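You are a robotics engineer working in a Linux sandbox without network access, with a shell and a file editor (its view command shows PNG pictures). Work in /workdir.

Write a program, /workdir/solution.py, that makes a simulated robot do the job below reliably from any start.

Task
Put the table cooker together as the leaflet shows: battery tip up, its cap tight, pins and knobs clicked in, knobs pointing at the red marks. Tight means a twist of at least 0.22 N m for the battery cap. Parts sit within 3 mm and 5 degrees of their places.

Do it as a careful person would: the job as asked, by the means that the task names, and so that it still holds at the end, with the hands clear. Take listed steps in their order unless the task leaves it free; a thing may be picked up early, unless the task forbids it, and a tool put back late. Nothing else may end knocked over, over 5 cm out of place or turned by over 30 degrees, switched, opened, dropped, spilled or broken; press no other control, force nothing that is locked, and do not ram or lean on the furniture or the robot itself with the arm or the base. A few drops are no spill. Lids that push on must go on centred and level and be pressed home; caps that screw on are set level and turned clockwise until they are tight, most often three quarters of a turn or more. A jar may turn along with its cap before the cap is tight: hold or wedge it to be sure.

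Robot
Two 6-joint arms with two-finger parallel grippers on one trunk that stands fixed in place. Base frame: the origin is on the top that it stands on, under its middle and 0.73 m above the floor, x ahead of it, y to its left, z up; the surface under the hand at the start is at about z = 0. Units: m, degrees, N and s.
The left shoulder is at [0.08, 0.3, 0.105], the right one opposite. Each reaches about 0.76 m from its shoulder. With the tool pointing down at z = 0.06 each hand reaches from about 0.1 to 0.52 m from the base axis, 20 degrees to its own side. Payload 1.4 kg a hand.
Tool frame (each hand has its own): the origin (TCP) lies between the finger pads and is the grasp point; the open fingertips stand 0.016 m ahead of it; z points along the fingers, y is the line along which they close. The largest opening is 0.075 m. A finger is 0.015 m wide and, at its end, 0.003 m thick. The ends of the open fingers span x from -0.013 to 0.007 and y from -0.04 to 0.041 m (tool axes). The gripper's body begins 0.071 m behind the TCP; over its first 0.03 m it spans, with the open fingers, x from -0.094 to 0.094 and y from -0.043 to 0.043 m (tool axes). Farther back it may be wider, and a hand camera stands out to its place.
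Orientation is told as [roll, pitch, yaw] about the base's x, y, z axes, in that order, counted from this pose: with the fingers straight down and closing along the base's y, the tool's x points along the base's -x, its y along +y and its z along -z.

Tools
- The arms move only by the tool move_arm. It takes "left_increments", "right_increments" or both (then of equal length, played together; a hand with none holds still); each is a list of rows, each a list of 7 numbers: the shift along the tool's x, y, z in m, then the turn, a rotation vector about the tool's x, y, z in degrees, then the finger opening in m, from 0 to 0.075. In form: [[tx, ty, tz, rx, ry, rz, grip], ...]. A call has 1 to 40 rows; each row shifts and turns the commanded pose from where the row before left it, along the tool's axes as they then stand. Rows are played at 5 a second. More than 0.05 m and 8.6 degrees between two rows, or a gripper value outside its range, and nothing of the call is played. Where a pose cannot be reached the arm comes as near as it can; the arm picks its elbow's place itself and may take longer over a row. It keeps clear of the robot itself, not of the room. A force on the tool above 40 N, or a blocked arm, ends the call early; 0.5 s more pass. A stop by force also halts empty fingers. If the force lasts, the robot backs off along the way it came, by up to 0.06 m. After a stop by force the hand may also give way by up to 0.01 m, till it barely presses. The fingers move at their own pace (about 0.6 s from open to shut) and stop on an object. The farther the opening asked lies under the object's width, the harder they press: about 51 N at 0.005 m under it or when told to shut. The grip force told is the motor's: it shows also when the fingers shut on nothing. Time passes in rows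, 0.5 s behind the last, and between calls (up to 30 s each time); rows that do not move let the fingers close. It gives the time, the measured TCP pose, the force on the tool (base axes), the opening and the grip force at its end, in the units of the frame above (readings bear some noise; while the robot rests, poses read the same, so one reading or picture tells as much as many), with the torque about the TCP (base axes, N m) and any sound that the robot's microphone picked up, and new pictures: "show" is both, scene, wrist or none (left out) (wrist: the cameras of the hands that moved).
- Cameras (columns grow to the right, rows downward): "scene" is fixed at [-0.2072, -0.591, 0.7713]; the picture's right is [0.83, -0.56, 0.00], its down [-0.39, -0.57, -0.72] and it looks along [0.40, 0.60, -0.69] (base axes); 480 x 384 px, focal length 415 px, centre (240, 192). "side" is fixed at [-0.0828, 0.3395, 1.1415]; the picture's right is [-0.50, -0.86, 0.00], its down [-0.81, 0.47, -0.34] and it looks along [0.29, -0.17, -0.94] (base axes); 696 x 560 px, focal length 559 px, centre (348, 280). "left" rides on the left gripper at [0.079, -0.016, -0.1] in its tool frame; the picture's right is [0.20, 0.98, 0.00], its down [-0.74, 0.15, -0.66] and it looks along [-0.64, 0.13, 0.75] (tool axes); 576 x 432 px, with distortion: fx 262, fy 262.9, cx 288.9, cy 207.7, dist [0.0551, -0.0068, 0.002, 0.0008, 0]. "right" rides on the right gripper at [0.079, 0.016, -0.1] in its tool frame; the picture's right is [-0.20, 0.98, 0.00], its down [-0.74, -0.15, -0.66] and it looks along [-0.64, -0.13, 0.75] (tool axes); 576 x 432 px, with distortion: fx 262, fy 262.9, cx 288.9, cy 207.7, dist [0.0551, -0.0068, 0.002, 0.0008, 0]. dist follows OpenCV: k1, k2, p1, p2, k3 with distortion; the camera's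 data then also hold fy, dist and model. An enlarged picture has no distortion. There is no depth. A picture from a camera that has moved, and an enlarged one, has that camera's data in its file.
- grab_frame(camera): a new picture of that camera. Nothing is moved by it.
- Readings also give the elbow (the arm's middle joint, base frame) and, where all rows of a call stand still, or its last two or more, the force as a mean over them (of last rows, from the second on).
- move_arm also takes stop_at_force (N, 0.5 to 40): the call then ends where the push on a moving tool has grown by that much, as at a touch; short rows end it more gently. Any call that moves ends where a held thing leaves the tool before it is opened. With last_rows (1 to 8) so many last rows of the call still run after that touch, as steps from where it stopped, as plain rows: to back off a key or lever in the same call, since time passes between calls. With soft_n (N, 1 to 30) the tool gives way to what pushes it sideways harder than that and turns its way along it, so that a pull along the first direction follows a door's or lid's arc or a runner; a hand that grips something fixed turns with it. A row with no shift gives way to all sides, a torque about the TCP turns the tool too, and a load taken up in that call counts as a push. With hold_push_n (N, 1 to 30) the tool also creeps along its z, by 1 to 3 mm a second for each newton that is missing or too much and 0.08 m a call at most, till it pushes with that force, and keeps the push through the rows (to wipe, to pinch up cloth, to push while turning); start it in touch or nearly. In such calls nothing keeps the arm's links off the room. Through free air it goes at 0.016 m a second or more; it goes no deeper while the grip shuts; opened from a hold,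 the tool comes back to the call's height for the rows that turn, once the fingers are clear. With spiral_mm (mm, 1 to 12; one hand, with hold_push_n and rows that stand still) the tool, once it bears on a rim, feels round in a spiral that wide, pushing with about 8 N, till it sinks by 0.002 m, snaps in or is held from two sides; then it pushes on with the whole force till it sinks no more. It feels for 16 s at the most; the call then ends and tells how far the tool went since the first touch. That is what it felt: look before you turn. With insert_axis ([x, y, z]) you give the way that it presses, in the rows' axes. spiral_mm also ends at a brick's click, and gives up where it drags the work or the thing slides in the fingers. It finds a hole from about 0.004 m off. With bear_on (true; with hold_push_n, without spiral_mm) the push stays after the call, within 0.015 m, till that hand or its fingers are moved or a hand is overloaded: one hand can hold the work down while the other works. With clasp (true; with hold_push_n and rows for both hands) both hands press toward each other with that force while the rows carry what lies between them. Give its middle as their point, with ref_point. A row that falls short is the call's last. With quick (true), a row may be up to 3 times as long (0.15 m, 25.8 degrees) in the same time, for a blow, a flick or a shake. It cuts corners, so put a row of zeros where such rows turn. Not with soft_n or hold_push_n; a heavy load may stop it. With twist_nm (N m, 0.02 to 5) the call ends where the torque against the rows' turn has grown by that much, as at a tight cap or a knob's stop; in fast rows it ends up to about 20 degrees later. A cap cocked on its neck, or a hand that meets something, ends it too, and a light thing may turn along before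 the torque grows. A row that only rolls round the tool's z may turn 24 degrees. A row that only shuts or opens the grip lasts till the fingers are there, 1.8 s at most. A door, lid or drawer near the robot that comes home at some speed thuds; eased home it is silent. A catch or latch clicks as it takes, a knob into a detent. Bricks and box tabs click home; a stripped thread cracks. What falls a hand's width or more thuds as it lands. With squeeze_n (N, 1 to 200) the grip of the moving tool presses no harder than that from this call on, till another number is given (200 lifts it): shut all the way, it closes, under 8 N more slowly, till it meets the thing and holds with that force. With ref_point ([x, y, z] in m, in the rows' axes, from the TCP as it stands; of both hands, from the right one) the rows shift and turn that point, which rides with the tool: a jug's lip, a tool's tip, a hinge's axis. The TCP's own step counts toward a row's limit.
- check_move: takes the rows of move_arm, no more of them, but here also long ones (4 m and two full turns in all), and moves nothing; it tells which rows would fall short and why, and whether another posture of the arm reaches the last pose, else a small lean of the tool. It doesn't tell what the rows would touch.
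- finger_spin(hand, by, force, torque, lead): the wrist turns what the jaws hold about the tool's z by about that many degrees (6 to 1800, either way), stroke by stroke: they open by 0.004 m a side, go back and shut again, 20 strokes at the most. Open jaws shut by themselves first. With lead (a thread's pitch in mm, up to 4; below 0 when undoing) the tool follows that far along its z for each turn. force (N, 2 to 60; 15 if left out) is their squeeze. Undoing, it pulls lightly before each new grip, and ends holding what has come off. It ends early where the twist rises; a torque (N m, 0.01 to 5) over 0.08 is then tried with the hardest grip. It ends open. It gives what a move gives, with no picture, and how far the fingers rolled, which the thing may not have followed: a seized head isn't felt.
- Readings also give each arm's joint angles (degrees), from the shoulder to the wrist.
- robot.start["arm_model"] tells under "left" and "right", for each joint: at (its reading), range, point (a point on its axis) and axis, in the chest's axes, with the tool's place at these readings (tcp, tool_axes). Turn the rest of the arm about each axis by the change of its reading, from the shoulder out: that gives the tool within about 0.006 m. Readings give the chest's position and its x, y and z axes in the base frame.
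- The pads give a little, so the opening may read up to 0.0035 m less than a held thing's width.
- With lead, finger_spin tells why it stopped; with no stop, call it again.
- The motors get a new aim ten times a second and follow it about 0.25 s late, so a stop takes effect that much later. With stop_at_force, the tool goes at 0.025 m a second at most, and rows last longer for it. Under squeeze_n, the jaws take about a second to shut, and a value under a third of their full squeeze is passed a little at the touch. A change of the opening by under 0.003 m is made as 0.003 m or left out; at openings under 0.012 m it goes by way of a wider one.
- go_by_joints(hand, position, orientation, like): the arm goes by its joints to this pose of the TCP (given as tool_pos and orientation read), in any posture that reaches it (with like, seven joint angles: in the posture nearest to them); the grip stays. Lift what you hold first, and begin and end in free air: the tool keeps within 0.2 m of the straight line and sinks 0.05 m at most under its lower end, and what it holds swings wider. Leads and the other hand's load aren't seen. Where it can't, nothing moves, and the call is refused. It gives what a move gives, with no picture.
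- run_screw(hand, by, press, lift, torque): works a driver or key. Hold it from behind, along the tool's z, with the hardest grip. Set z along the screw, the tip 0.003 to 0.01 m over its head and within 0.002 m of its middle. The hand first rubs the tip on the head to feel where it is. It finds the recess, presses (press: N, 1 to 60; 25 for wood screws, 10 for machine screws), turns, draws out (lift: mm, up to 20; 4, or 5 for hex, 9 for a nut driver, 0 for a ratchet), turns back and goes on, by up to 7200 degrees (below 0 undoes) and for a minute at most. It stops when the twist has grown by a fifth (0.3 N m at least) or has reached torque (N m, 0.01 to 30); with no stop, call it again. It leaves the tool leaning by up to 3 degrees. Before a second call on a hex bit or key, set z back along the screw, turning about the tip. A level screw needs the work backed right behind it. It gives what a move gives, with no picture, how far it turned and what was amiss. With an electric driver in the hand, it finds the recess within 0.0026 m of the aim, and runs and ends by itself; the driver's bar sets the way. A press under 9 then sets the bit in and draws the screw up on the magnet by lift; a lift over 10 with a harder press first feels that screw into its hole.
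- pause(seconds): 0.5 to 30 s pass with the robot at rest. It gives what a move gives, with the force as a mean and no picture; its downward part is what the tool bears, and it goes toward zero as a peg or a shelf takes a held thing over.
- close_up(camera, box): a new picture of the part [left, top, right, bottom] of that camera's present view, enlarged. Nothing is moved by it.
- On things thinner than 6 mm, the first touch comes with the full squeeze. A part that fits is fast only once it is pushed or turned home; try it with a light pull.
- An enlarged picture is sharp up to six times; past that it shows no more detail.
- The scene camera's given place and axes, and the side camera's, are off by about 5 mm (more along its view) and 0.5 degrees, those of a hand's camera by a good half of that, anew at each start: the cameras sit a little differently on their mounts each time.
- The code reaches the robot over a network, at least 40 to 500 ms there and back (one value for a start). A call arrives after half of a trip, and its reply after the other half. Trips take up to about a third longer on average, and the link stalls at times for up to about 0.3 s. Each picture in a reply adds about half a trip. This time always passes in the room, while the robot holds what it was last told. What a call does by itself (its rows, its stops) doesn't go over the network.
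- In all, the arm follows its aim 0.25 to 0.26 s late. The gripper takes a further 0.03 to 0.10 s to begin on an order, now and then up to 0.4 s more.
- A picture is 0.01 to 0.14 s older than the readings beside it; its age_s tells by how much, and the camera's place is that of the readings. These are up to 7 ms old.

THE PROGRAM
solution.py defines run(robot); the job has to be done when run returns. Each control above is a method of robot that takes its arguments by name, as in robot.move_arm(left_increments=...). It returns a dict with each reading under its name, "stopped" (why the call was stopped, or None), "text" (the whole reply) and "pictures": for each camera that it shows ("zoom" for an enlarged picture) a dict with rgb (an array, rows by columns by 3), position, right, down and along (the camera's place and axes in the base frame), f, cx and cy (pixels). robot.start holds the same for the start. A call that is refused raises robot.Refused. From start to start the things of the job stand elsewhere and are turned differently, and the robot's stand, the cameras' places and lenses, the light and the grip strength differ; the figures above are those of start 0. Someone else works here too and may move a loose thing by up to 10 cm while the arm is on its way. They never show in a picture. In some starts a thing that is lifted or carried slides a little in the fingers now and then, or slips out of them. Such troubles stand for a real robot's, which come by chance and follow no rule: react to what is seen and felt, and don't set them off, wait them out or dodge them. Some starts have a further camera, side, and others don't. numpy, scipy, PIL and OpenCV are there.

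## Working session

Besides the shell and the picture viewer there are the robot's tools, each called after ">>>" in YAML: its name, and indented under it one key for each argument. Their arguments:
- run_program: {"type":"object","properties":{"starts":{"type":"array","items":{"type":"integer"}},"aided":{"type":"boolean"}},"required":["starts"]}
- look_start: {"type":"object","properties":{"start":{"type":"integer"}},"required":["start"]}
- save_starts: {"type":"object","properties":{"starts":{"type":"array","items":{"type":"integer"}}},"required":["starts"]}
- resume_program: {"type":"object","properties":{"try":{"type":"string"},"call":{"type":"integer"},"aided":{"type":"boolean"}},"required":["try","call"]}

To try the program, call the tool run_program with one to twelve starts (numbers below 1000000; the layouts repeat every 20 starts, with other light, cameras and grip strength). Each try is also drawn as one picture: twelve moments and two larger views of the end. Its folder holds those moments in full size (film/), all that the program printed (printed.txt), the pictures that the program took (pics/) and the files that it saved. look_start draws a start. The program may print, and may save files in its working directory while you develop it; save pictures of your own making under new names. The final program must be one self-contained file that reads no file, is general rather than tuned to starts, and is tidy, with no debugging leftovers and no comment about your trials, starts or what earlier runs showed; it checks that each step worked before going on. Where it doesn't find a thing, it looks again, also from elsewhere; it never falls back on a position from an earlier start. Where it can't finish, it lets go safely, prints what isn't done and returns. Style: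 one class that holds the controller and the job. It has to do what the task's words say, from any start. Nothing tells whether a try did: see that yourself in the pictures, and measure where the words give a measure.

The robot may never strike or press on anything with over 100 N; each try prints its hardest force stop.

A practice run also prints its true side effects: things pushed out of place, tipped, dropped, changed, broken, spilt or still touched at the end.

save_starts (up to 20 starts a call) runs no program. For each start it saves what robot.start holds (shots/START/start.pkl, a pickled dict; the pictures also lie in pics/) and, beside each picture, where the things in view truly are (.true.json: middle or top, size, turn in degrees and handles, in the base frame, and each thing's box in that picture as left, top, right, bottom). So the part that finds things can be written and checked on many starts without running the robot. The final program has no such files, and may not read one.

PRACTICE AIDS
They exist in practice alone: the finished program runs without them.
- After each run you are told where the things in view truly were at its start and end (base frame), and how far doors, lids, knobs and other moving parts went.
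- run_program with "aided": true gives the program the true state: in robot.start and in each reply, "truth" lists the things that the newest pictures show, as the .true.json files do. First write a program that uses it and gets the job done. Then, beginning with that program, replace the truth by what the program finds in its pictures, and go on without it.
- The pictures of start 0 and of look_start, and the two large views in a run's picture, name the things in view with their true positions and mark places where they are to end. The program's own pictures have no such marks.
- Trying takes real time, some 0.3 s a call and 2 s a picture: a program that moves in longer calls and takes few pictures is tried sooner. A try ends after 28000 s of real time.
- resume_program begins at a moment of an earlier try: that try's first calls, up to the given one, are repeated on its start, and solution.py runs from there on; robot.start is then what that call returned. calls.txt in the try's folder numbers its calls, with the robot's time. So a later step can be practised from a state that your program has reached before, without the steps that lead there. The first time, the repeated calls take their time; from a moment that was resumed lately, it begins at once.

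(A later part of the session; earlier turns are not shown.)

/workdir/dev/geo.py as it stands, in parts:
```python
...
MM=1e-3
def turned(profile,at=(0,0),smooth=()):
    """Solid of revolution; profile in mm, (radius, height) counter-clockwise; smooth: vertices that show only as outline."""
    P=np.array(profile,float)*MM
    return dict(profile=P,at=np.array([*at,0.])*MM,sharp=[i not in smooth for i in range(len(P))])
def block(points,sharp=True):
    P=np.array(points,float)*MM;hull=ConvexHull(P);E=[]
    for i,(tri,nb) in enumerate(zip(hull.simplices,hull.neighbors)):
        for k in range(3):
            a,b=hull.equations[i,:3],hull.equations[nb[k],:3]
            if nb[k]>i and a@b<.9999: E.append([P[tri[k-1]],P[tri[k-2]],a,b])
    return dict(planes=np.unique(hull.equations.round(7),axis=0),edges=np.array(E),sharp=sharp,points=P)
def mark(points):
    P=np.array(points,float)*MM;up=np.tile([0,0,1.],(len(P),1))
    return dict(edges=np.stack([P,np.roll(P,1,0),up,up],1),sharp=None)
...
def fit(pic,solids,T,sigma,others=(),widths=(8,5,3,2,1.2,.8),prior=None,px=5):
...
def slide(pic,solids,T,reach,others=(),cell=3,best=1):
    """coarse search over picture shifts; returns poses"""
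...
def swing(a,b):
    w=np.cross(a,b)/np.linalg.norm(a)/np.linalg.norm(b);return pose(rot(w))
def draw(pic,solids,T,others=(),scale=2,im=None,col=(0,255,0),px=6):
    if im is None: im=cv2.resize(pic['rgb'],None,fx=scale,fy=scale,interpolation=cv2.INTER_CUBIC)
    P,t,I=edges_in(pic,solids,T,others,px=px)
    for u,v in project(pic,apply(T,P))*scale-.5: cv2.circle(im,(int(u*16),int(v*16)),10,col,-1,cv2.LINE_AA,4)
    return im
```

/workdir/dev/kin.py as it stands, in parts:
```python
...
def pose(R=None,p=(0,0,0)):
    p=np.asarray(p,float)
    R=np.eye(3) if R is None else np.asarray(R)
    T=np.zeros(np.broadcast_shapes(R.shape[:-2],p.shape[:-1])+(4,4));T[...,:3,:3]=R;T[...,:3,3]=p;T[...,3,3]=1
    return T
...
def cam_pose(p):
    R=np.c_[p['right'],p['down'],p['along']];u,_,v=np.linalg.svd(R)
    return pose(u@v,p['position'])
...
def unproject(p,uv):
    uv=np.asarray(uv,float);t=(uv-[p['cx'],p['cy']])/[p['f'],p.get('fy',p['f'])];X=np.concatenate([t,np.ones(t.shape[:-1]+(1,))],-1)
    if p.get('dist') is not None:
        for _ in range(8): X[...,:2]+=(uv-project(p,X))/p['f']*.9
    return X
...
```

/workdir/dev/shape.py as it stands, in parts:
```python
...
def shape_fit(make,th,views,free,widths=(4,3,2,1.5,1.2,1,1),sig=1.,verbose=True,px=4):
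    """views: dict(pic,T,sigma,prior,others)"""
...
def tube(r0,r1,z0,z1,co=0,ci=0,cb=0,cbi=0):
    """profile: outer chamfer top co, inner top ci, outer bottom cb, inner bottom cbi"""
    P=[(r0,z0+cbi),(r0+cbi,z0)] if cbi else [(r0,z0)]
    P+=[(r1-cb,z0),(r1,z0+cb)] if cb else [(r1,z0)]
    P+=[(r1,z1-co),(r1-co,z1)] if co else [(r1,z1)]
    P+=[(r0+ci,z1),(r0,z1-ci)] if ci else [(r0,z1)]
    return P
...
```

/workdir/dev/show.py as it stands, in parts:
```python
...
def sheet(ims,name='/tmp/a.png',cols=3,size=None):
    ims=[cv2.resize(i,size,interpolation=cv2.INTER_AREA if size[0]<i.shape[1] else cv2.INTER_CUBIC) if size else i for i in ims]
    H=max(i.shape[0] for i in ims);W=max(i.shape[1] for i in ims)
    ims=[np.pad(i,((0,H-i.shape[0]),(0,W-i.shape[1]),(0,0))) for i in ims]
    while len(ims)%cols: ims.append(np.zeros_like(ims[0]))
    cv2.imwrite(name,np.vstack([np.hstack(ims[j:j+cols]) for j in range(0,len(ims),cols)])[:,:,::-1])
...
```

```bash
cd /workdir; ls start0/pics pics shots/0 shots/0/pics; cat shots/0/pics/*scene*.true.json | head -c 3500; cd dev; python -c "
from show import *;import pickle
L=pickle.load(open('../runs/007_start2/log.pkl','rb'))
print([(i,l['tag']) for i,l in enumerate(L)])
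sheet([L[i]['pic']['rgb'] for i in (1,13,24,2,14,25,3,26,7,8,17,9)],'/tmp/a.png',4,(480,360))
"
```

```text
pics:

shots/0:
pics
start.pkl

shots/0/pics:
000_left.json
000_left.png
000_left.true.json
000_right.json
000_right.png
000_right.true.json
000_scene.json
000_scene.png
000_scene.true.json
000_side.json
000_side.png
000_side.true.json

start0/pics:
000_left.json
000_left.png
000_right.json
000_right.png
000_scene.json
000_scene.png
000_side.json
000_side.png
{"time_s": 0.0, "things": [{"name": "table cooker", "centre": [0.268, 0.17, 0.044], "size": [0.27, 0.222, 0.087], "yaw": -87.0, "tilt": 0, "foot_top_z": [0.0, 0.087], "box": [168, 126, 281, 214]}, {"name": "drip pan", "centre": [0.201, -0.1, 0.009], "size": [0.159, 0.159, 0.018], "yaw": -94.0, "tilt": 0, "foot_top_z": [0.0, 0.018], "box": [232, 215, 299, 269]}, {"name": "burner head", "centre": [-0.035, 0.418, 0.01], "size": [0.056, 0.056, 0.02], "yaw": 75.0, "tilt": 0, "foot_top_z": [0.0, 0.02], "box": [82, 156, 101, 172]}, {"name": "inner flame crown", "centre": [0.168, -0.331, 0.011], "size": [0.026, 0.026, 0.022], "yaw": -174.0, "tilt": 0, "foot_top_z": [0.0, 0.022], "box": [315, 314, 329, 331]}, {"name": "brass flame ring", "centre": [0.281, 0.522, 0.006], "size": [0.058, 0.057, 0.012], "yaw": 103.0, "tilt": 0, "foot_top_z": [0.0, 0.012], "box": [164, 108, 181, 120]}, {"name": "flame ring cover", "centre": [0.459, 0.523, 0.006], "size": [0.059, 0.058, 0.012], "yaw": 173.0, "tilt": 0, "foot_top_z": [0.0, 0.012], "box": [209, 92, 226, 102]}, {"name": "crown cover", "centre": [-0.067, -0.226, 0.007], "size": [0.029, 0.029, 0.014], "yaw": 153.0, "tilt": 0, "foot_top_z": [0.0, 0.014], "box": [186, 337, 201, 352]}, {"name": "wind guard", "centre": [0.411, -0.06, 0.011], "size": [0.141, 0.141, 0.022], "yaw": -89.0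, "tilt": 0, "foot_top_z": [0.0, 0.022], "box": [293, 177, 325, 218]}, {"name": "pot rest", "centre": [0.378, 0.418, 0.032], "size": [0.04, 0.006, 0.056], "yaw": -82.0, "tilt": 0, "foot_top_z": [0.004, 0.06], "box": [209, 103, 218, 115]}, {"name": "pot rest", "centre": [0.341, 0.413, 0.032], "size": [0.04, 0.006, 0.056], "yaw": -82.0, "tilt": 0, "foot_top_z": [0.004, 0.06], "box": [200, 107, 209, 120]}, {"name": "pot rest", "centre": [0.303, 0.407, 0.032], "size": [0.04, 0.006, 0.056], "yaw": -82.0, "tilt": 0, "foot_top_z": [0.004, 0.06], "box": [190, 112, 199, 124]}, {"name": "pot rest", "centre": [0.265, 0.402, 0.032], "size": [0.04, 0.006, 0.056], "yaw": -82.0, "tilt": 0, "foot_top_z": [0.004, 0.06], "box": [180, 116, 190, 129]}, {"name": "battery", "centre": [0.405, -0.284, 0.031], "size": [0.033, 0.033, 0.061], "yaw": -100.0, "tilt": 0, "foot_top_z": [0.0, 0.061], "box": [376, 235, 397, 262]}, {"name": "knob collar", "centre": [0.261, -0.238, 0.004], "size": [0.044, 0.044, 0.008], "yaw": -21.0, "tilt": 0, "foot_top_z": [0.0, 0.008], "box": [321, 266, 334, 281]}, {"name": "knob collar", "centre": [0.461, -0.214, 0.004], "size": [0.044, 0.044, 0.008], "yaw": -124.0, "tilt": 0, "foot_top_z": [0.0, 0.008], "box": [367, 220, 386, 235]}, {"name": "spark plug", "centre": [0.102, 0.552, 0.006], "size": [0.011, 0.011, 0.035], "yaw": -106.0, "tilt": 90, "foot_top_z": [0.0, 0.011]}]}[(0, 'wide'), (1, 'cap'), (2, 'knobr'), (3, 'collar'), (4, 'table cooker'), (5, 'wind guard'), (6, 'wide'), (7, 'knobb'), (8, 'battery'), (9, 'crown cover'), (10, 'wind guard'), (11, 'wide'), (12, 'drip pan'), (13, 'cap'), (14, 'knobr'), (15, 'wide'), (16, 'wind guard'), (17, 'battery'), (18, 'crown cover'), (19, 'wide'), (20, 'wind guard'), (21, 'wide'), (22, 'crown cover'), (23, 'wide'), (24, 'cap'),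 (25, 'knobr'), (26, 'collar'), (27, 'table cooker'), (28, 'wide'), (29, 'drip pan'), (30, 'wide'), (31, 'rest'), (32, 'flame ring cover'), (33, 'spark plug'), (34, 'brass flame ring'), (35, 'wide'), (36, 'burner head'), (37, 'brass flame ring'), (38, 'copper'), (39, 'wide'), (40, 'rest'), (41, 'flame ring cover'), (42, 'spark plug'), (43, 'wide'), (44, 'flame ring cover'), (45, 'spark plug'), (46, 'brass flame ring'), (47, 'wide'), (48, 'rest')]
```

View /tmp/a.png

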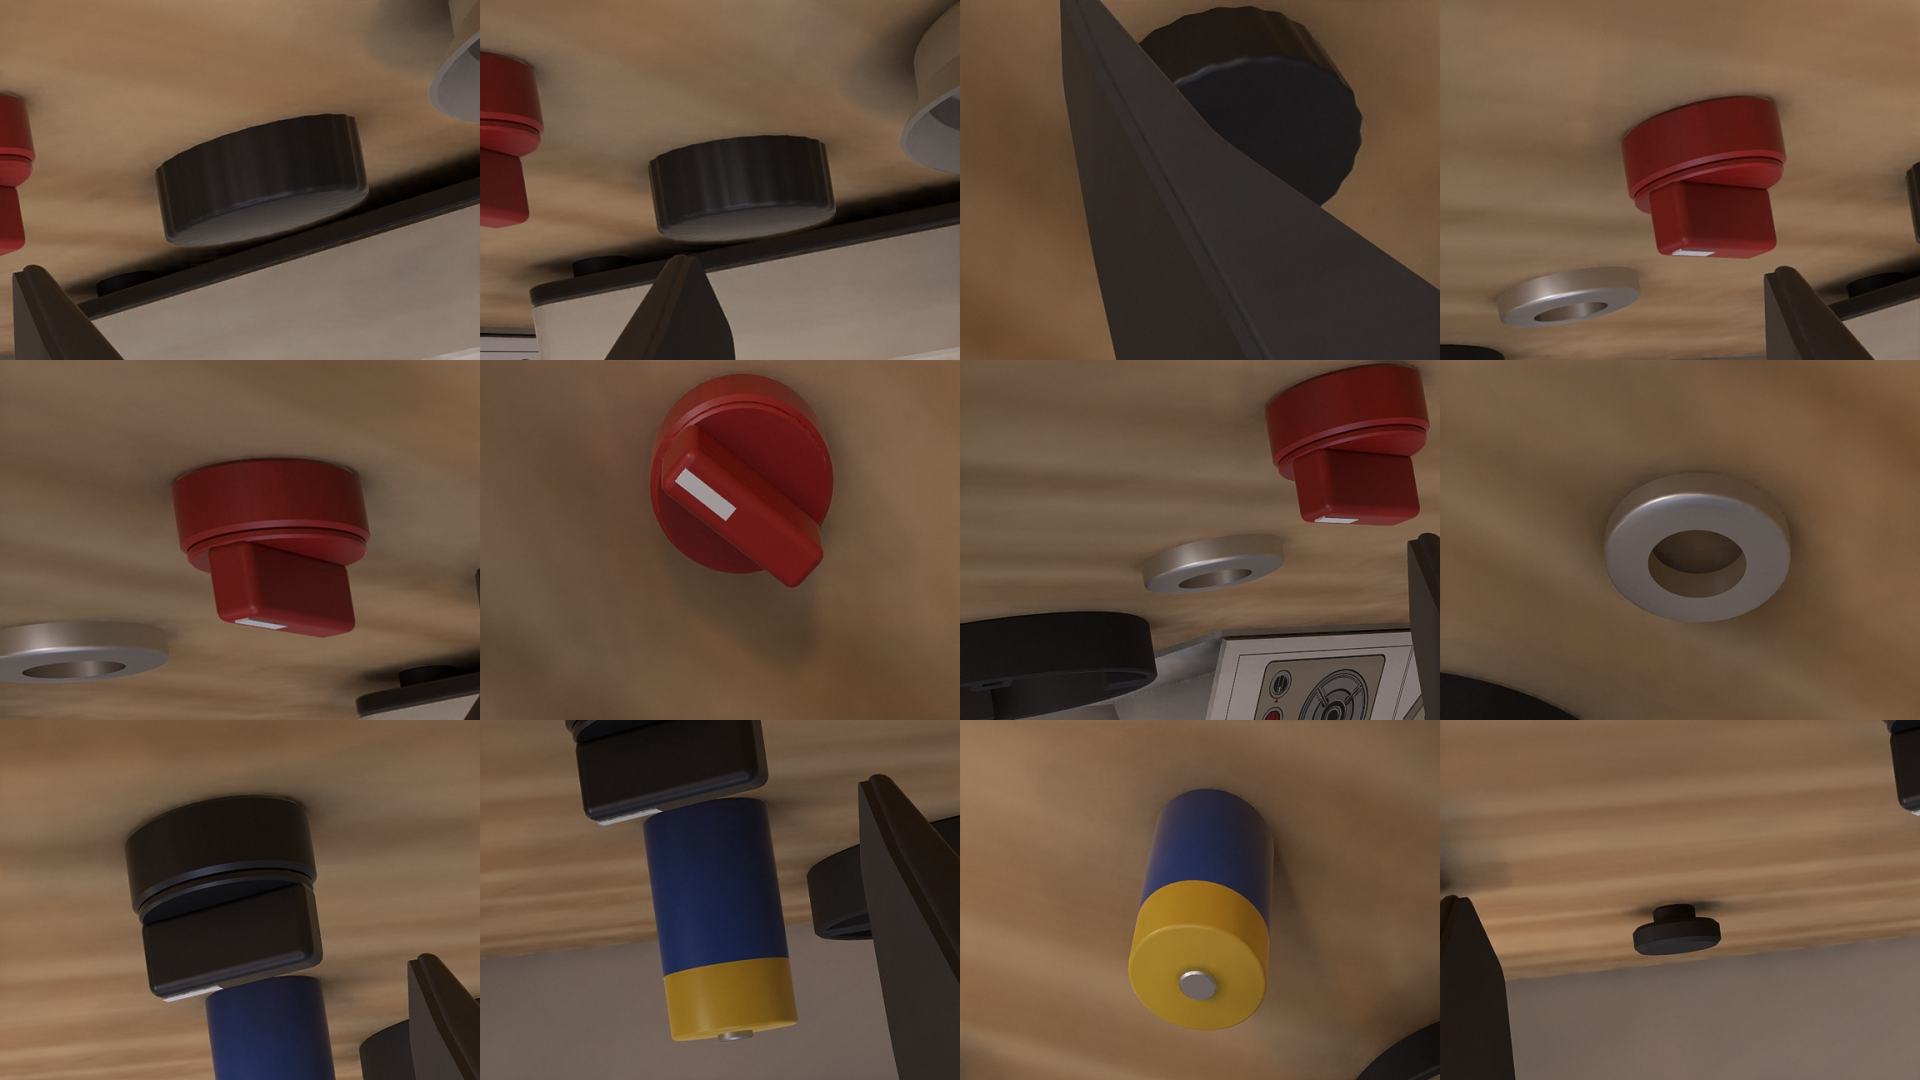

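View /workdir/start0/pics/000_side.png

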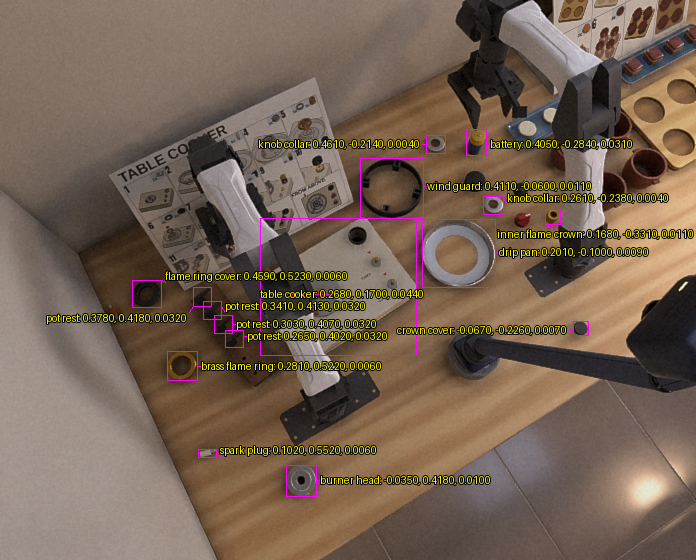

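```bash
cd /workdir/dev; python -c "
from show import *;import pickle
L=pickle.load(open('../runs/007_start2/log.pkl','rb'))
g=lambda a:(255*(a[::-1,::-1]/255.)**.6).astype(np.uint8)
sheet([g(L[i]['pic']['rgb']) for i in (5,10,16,20,18,22,12,29,31,40,48,32)],'/tmp/a.png',4,(480,360))
sheet([g(L[i]['pic']['rgb']) for i in (41,44,33,42,45,34,37,46,36,38,4,27)],'/tmp/b.png',4,(480,360))
"
```

```text
(no output)
```

View /tmp/a.png

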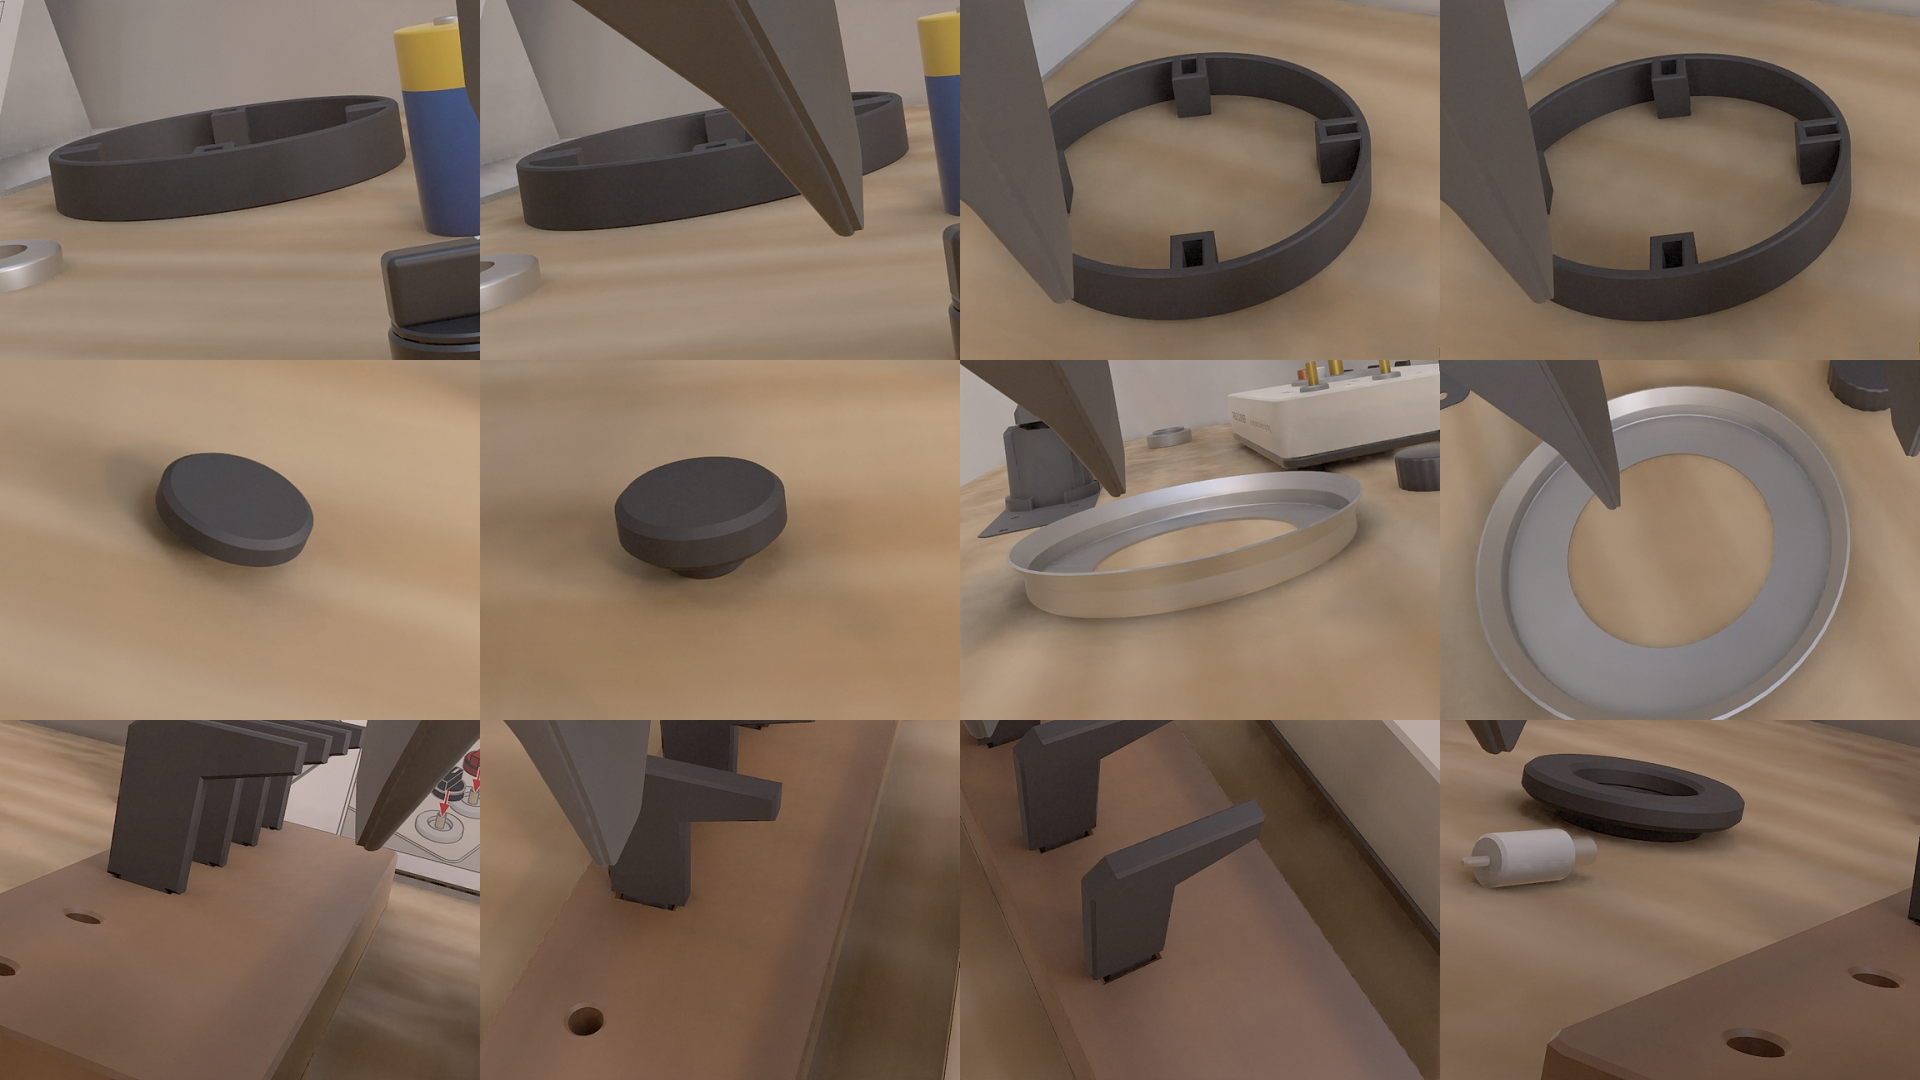

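View /tmp/b.png

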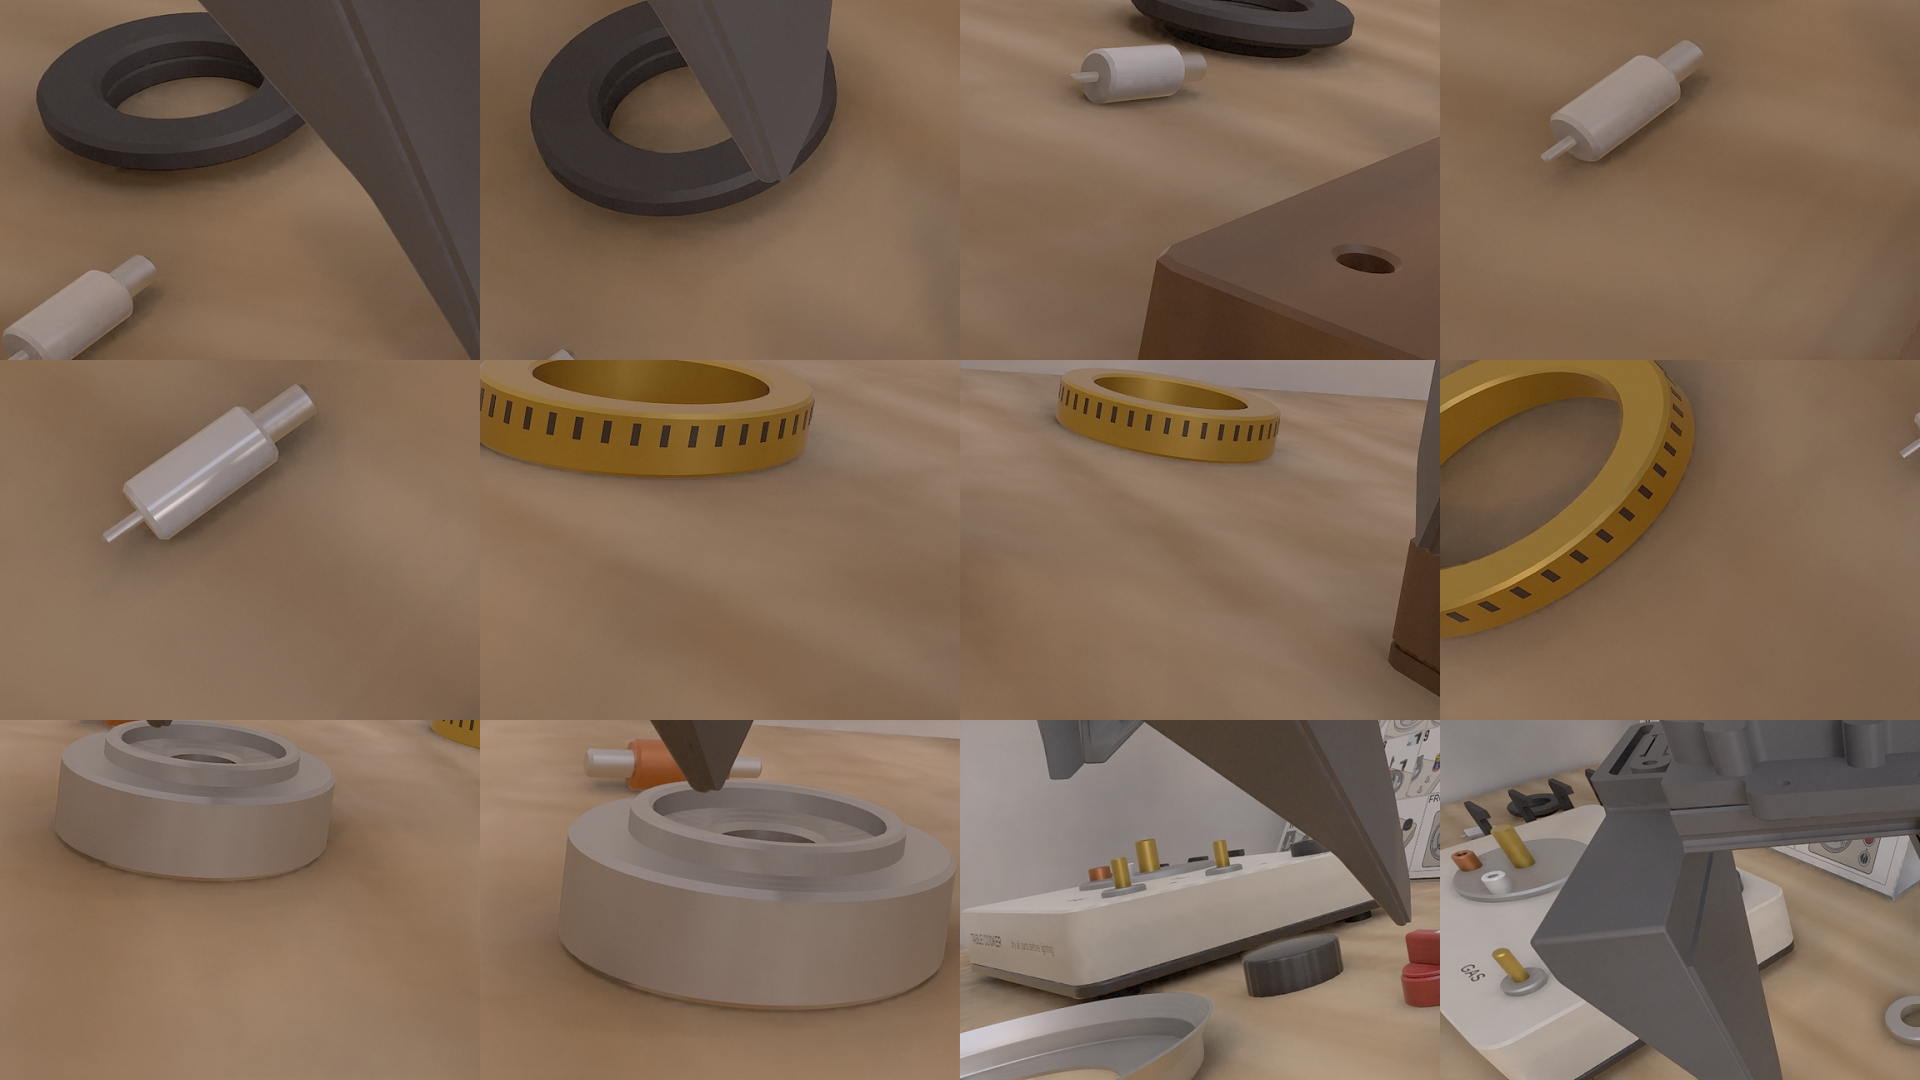

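```bash
cd /workdir/dev; cat > m_parts.py <<'EOF'
from shape import *
import pickle
def G(t): return type('t',(),t)
def box(x0,x1,y0,y1,z0,z1): return [(x,y,z) for x in(x0,x1) for y in(y0,y1) for z in(z0,z1)]
def cbox(x0,x1,y0,y1,z0,z1,c):
    return box(x0+c,x1-c,y0+c,y1-c,z0,z1)+box(x0+c,x1-c,y0,y1,z0+c,z1-c)+box(x0,x1,y0+c,y1-c,z0+c,z1-c)
def spin(P,a): return (np.array(P)@rz(a).T).tolist()
M={}
def cap(t):
    g=G(t);return [turned(tube(0,g.r,0,g.h,g.c))]
M['cap']=cap,dict(r=22.5,h=17,c=1)
def knob(t):
    g=G(t);return [turned(tube(0,g.r,0,g.h,g.c)),turned(tube(0,g.r2,g.h,g.h2,g.c2,cb=g.c2)),block(cbox(-g.l,g.l,-g.w,g.w,g.h2-2,g.h3,g.c3)),mark([(g.s0,-g.sw,g.h3),(g.s1,-g.sw,g.h3),(g.s1,g.sw,g.h3),(g.s0,g.sw,g.h3)])]
M['knob']=knob,dict(r=15,h=12,c=.8,r2=14.8,h2=15,c2=.7,l=14,w=4.5,h3=27,c3=.8,s0=2,s1=12.5,sw=1.2)
def collar(t):
    g=G(t);return [turned(tube(g.ri,g.r,0,g.h,g.c),smooth=(2,3))]
M['collar']=collar,dict(r=22,ri=11.5,h=8,c=1.5)
def battery(t):
    g=G(t);return [turned([(0,0),(g.r,0),(g.r,g.b),(g.r,g.h-g.c),(g.r-g.c,g.h),(g.n,g.h),(g.n,g.top),(0,g.top)],smooth=(3,))]
M['battery']=battery,dict(r=16.5,b=42,h=60,c=.5,n=4.5,top=61.3)
def ccover(t):
    g=G(t);return [turned([(0,0),(g.p,0),(g.p,g.z),(g.r,g.z),(g.r,g.h-g.c),(g.r-g.c,g.h),(0,g.h)])]
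M['ccover']=ccover,dict(r=14.5,p=7,z=7,h=14,c=1.5)
def rcover(t):
    g=G(t);return [turned(tube(g.ri,g.r,g.z,g.h,g.c,g.ci)),turned(tube(g.pi,g.p,0,g.z))]
M['rcover']=rcover,dict(r=29.5,ri=16,z=6,h=12,c=1.5,ci=1.2,p=19.5,pi=16)
def ring(t):
    g=G(t);return [turned(tube(g.ri,g.r,0,g.h,g.c))]
M['ring']=ring,dict(r=28.5,ri=20,h=12,c=1)
def head(t):
    g=G(t);return [turned([(g.b,0),(g.r,0),(g.r,g.z-g.c),(g.r-g.c,g.z),(g.s,g.z),(g.s,g.h-g.c2),(g.s-g.c2,g.h),(g.si,g.h),(g.si,g.z2),(g.b,g.z2)])]
M['head']=head,dict(r=28,b=7.3,z=16,c=1.2,s=19.5,h=20,c2=.6,si=16.5,z2=16)
def crown(t):
    g=G(t);return [turned(tube(g.ri,g.r,0,g.h,g.c))]
M['crown']=crown,dict(r=13,ri=7.3,h=22,c=1)
def pan(t):
    g=G(t);return [turned([(g.ri,0),(g.r0,0),(g.r0,g.z),(g.r,g.h),(g.r-g.w2,g.h),(g.r0-g.w,g.z2),(g.r0-g.w,g.f),(g.ri,g.f)])]
M['pan']=pan,dict(ri=46.8,r0=73.5,z=9,z2=9,r=79.5,h=18,w=1.5,w2=1.2,f=1.5)
def guard(t):
    g=G(t);S=[turned(tube(g.ri,g.r,0,g.h))]
    for k in range(4):
        a=k*np.pi/2
        S+=[block(spin(box(g.x0,g.ri+.5,-g.w,g.w,0,g.hs),a)),mark(spin([(g.a0,-g.aw,g.hs),(g.a1,-g.aw,g.hs),(g.a1,g.aw,g.hs),(g.a0,g.aw,g.hs)],a))]
    return S
M['guard']=guard,dict(r=70.5,ri=67.5,h=22,x0=51,w=6.5,hs=21,a0=54,a1=66,aw=3.3)
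def pin(t):
    g=G(t);return [turned([(0,0),(g.s-g.cs,0),(g.s,g.cs),(g.s,g.z0),(g.r-g.c,g.z0),(g.r,g.z0+g.c),(g.r,g.z1-g.c),(g.r-g.c,g.z1),(g.t,g.z1),(g.t,g.h),(0,g.h)])]
M['pin']=pin,dict(s=2.8,cs=.5,z0=9,r=5.5,c=.7,z1=28,t=1,h=35)
LOG={k:pickle.load(open(f'/workdir/runs/{v}/log.pkl','rb')) for k,v in dict(a='007_start2',b='004_start3',c='004_start2').items()}
def gam(a,g=.6): return (255*(a/255.)**g).astype(np.uint8)
def start(pic,S,uv=None,R=np.eye(3),mid=(0,0,0),z=0,scales=(.8,.87,.93,1,1.07,1.15,1.25),yaws=(0,),reach=60,tilt=.06):
    C=cam_pose(pic);H,W=pic['rgb'].shape[:2];uv=(W/2,H/2) if uv is None else np.array(uv)*[W,H]
    d=C[:3,:3]@unproject(pic,uv);mid=np.array(mid)*MM;t=(z*MM+(R@mid)[2]-C[2,3])/d[2];best=None;cands=[]
    for y in yaws:
      for s in scales:
        Ry=rz(np.radians(y))@R;T=inv(C)@pose(Ry,C[:3,3]+d*t*s-Ry@mid)
        cands+=[(sc,swing(a,b)@T) for sc,a,b in slide(pic,S,T,reach,cell=4)]
    for sc,T in sorted(cands,key=lambda c:-c[0])[:5]:
        f=fit(pic,S,T,[.01]*3+[tilt]*3,widths=(10,8,5,4,3,2,1.5))
        if f and(best is None or f['score']>best['score']): best=f
    return dict(pic=pic,T=best['T'],sigma=[.01]*3+[.05]*3,score=best['score'])
def show(views,S,name='/tmp/a.png',cols=3,scale=1.1):
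    from show import sheet
    sheet([draw({**v['pic'],'rgb':gam(v['pic']['rgb'])},S,v['T'],scale=scale,px=9) for v in views],name,cols)
EOF
python -c "
from m_parts import *;from show import *
sheet([gam(l['pic']['rgb']) for l in LOG['b'][:16]]+[gam(l['pic']['rgb']) for l in LOG['c'][:10]],'/tmp/a.png',6,(320,240))
"
```

```text
(no output)
```

View /tmp/a.png

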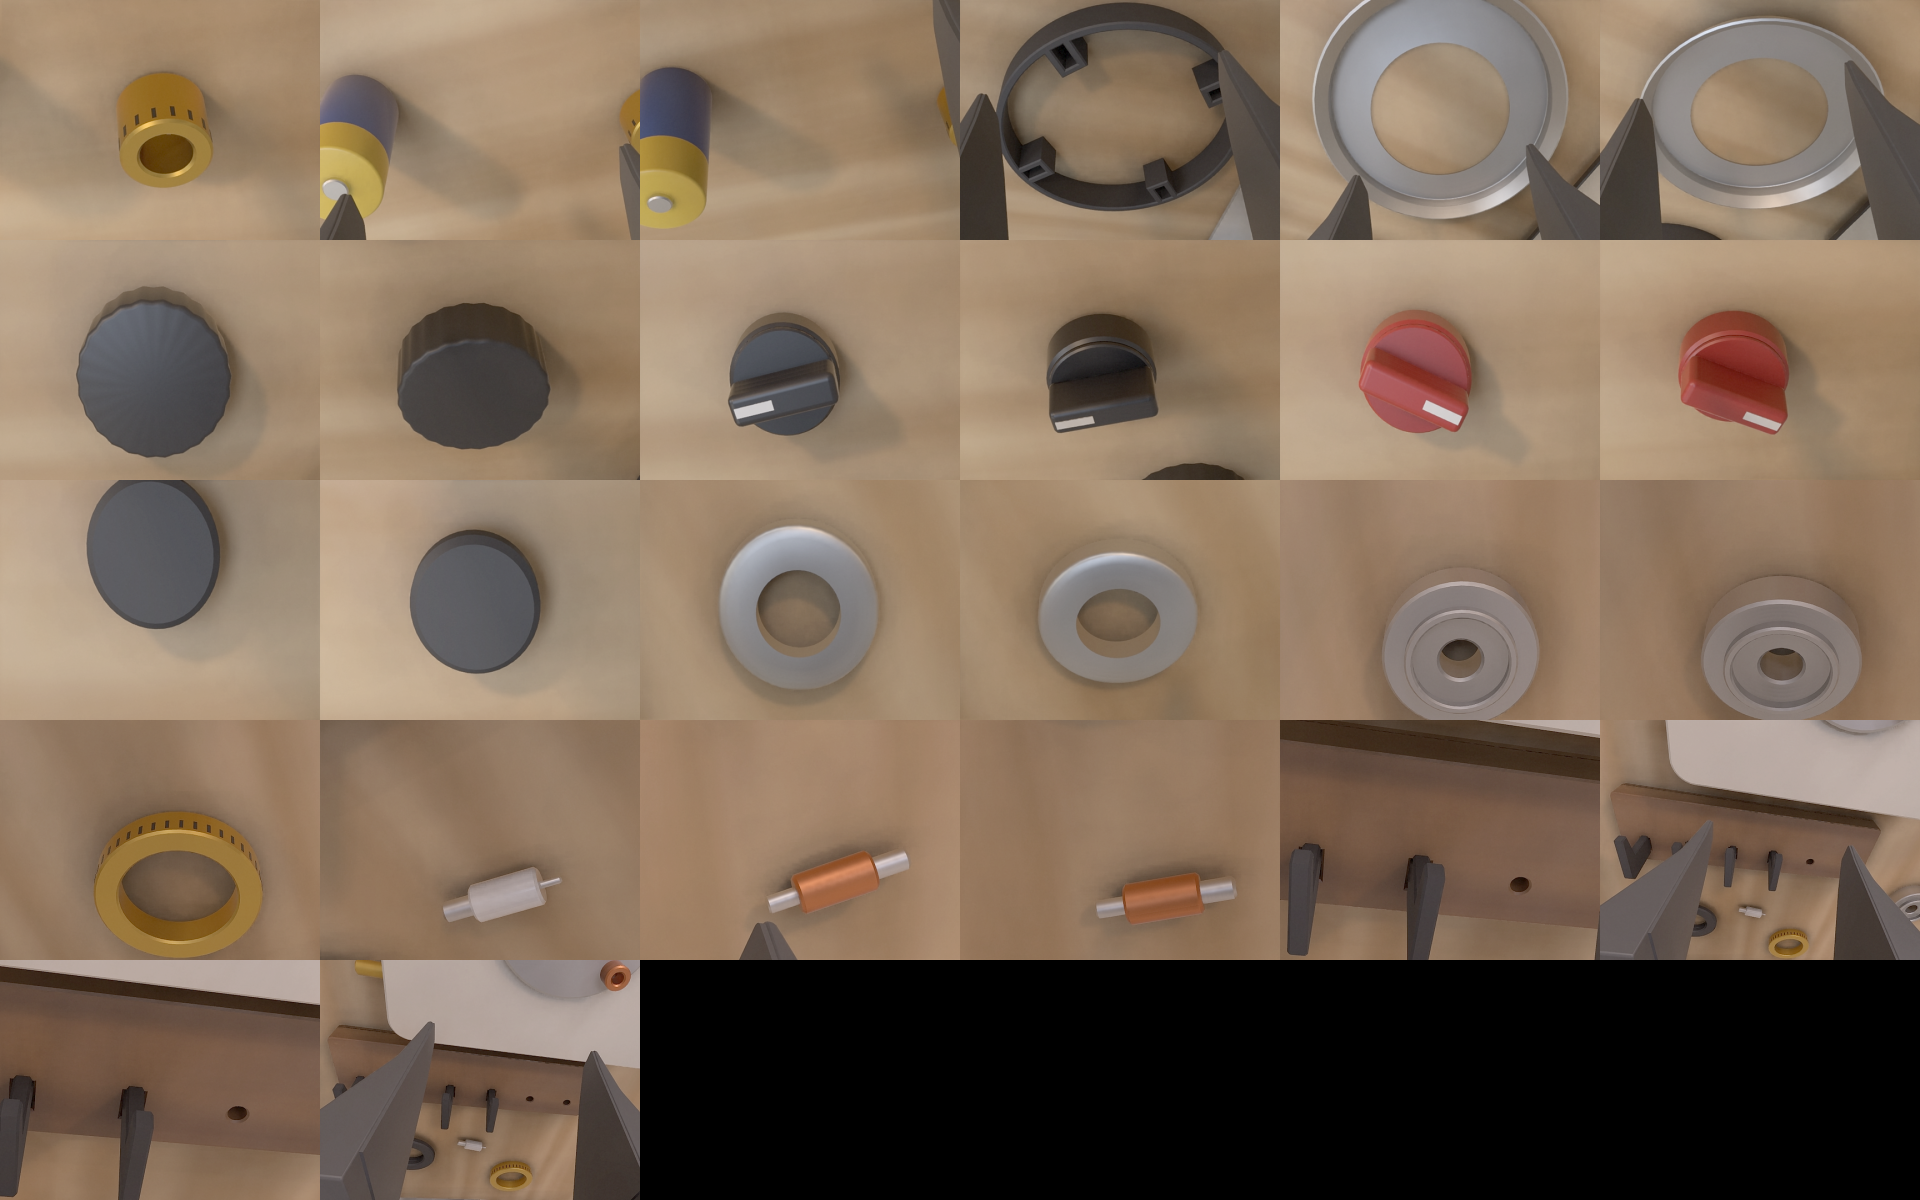

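```bash
cd /workdir/dev; cat > f1.py <<'EOF'
from m_parts import *;import sys
A=dict(cap=([('a',1,.55,.5),('a',13,.55,.52),('b',6,.48,.55),('b',7,.48,.57)],['h','c']),
collar=([('a',3,.53,.56),('a',26,.54,.52),('b',14,.5,.52),('b',15,.49,.54),('a',14,.15,.8)],['ri','h','c']),
battery=([('a',8,.5,.56),('a',17,.5,.53),('b',2,.1,.6)],['b','h','c','n','top']),
ccover=([('a',9,.49,.58),('a',18,.51,.57),('a',22,.54,.56),('b',13,.49,.5)],['p','z','h','c']),
rcover=([('a',32,.6,.78),('a',41,.62,.74),('a',44,.58,.73)],['ri','z','h','c','ci','p','pi']),
ring=([('a',34,.65,.86),('a',37,.57,.85),('c',2,.56,.68)],['ri','h','c']),
head=([('a',36,.6,.79),('a',38,.42,.52),('c',0,.57,.69),('c',1,.57,.7)],['b','z','c','s','h','c2','si','z2']),
crown=([('b',0,.52,.54)],['ri','h','c']),
pan=([('a',12,.53,.49),('a',29,.54,.47),('b',4,.5,.42),('b',5,.5,.46)],['ri','r0','z','z2','h','w','w2','f']))
ims=[]
for n in sys.argv[1:]:
    make,th=M[n];S=make(th);H=max(s['profile'][:,1].max() for s in S)*1e3
    V=[start(LOG[k][i]['pic'],S,(u,v),mid=(0,0,H/2),reach=30) for k,i,u,v in A[n][0]]
    print(n,[round(v['score'],2) for v in V])
    th=shape_fit(make,th,V,A[n][1],widths=(5,4,3,3,2,2,1.5,1.2,1,1),verbose=False);print([round(v['fit']['score'],2) for v in V])
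    ims+=[draw({**v['pic'],'rgb':gam(v['pic']['rgb'])},make(th),v['T'],scale=1,px=9)[::-1,::-1] for v in V]
from show import *
sheet(ims,'/tmp/a.png',4,(500,375))
EOF
python f1.py cap collar battery ccover
```

```text
cap [np.float64(0.77), np.float64(0.81), np.float64(0.69), np.float64(0.7)]
r=22.50, h=17.56, c=0.93
sd {'h': 0.04, 'c': 0.02}
[np.float64(0.74), np.float64(0.7), np.float64(0.56), np.float64(0.63)]
collar [np.float64(0.83), np.float64(0.88), np.float64(0.76), np.float64(0.85), np.float64(0.84)]
r=22.00, ri=11.56, h=8.14, c=1.80
sd {'ri': 0.02, 'h': 0.05, 'c': 0.07}
[np.float64(0.82), np.float64(0.86), np.float64(0.77), np.float64(0.85), np.float64(0.83)]
battery [np.float64(0.82), np.float64(0.82), np.float64(0.81)]
r=16.50, b=41.86, h=59.00, c=0.26, n=4.46, top=60.88
sd {'b': 0.1, 'h': 0.12, 'c': 0.05, 'n': 0.05, 'top': 0.13}
[np.float64(0.82), np.float64(0.79), np.float64(0.82)]
ccover [np.float64(0.86), np.float64(0.88), np.float64(0.79), np.float64(0.91)]
r=14.50, p=6.74, z=6.94, h=13.50, c=1.51
sd {'p': 0.1, 'z': 0.09, 'h': 0.09, 'c': 0.02}
[np.float64(0.84), np.float64(0.93), np.float64(0.9), np.float64(0.9)]
```

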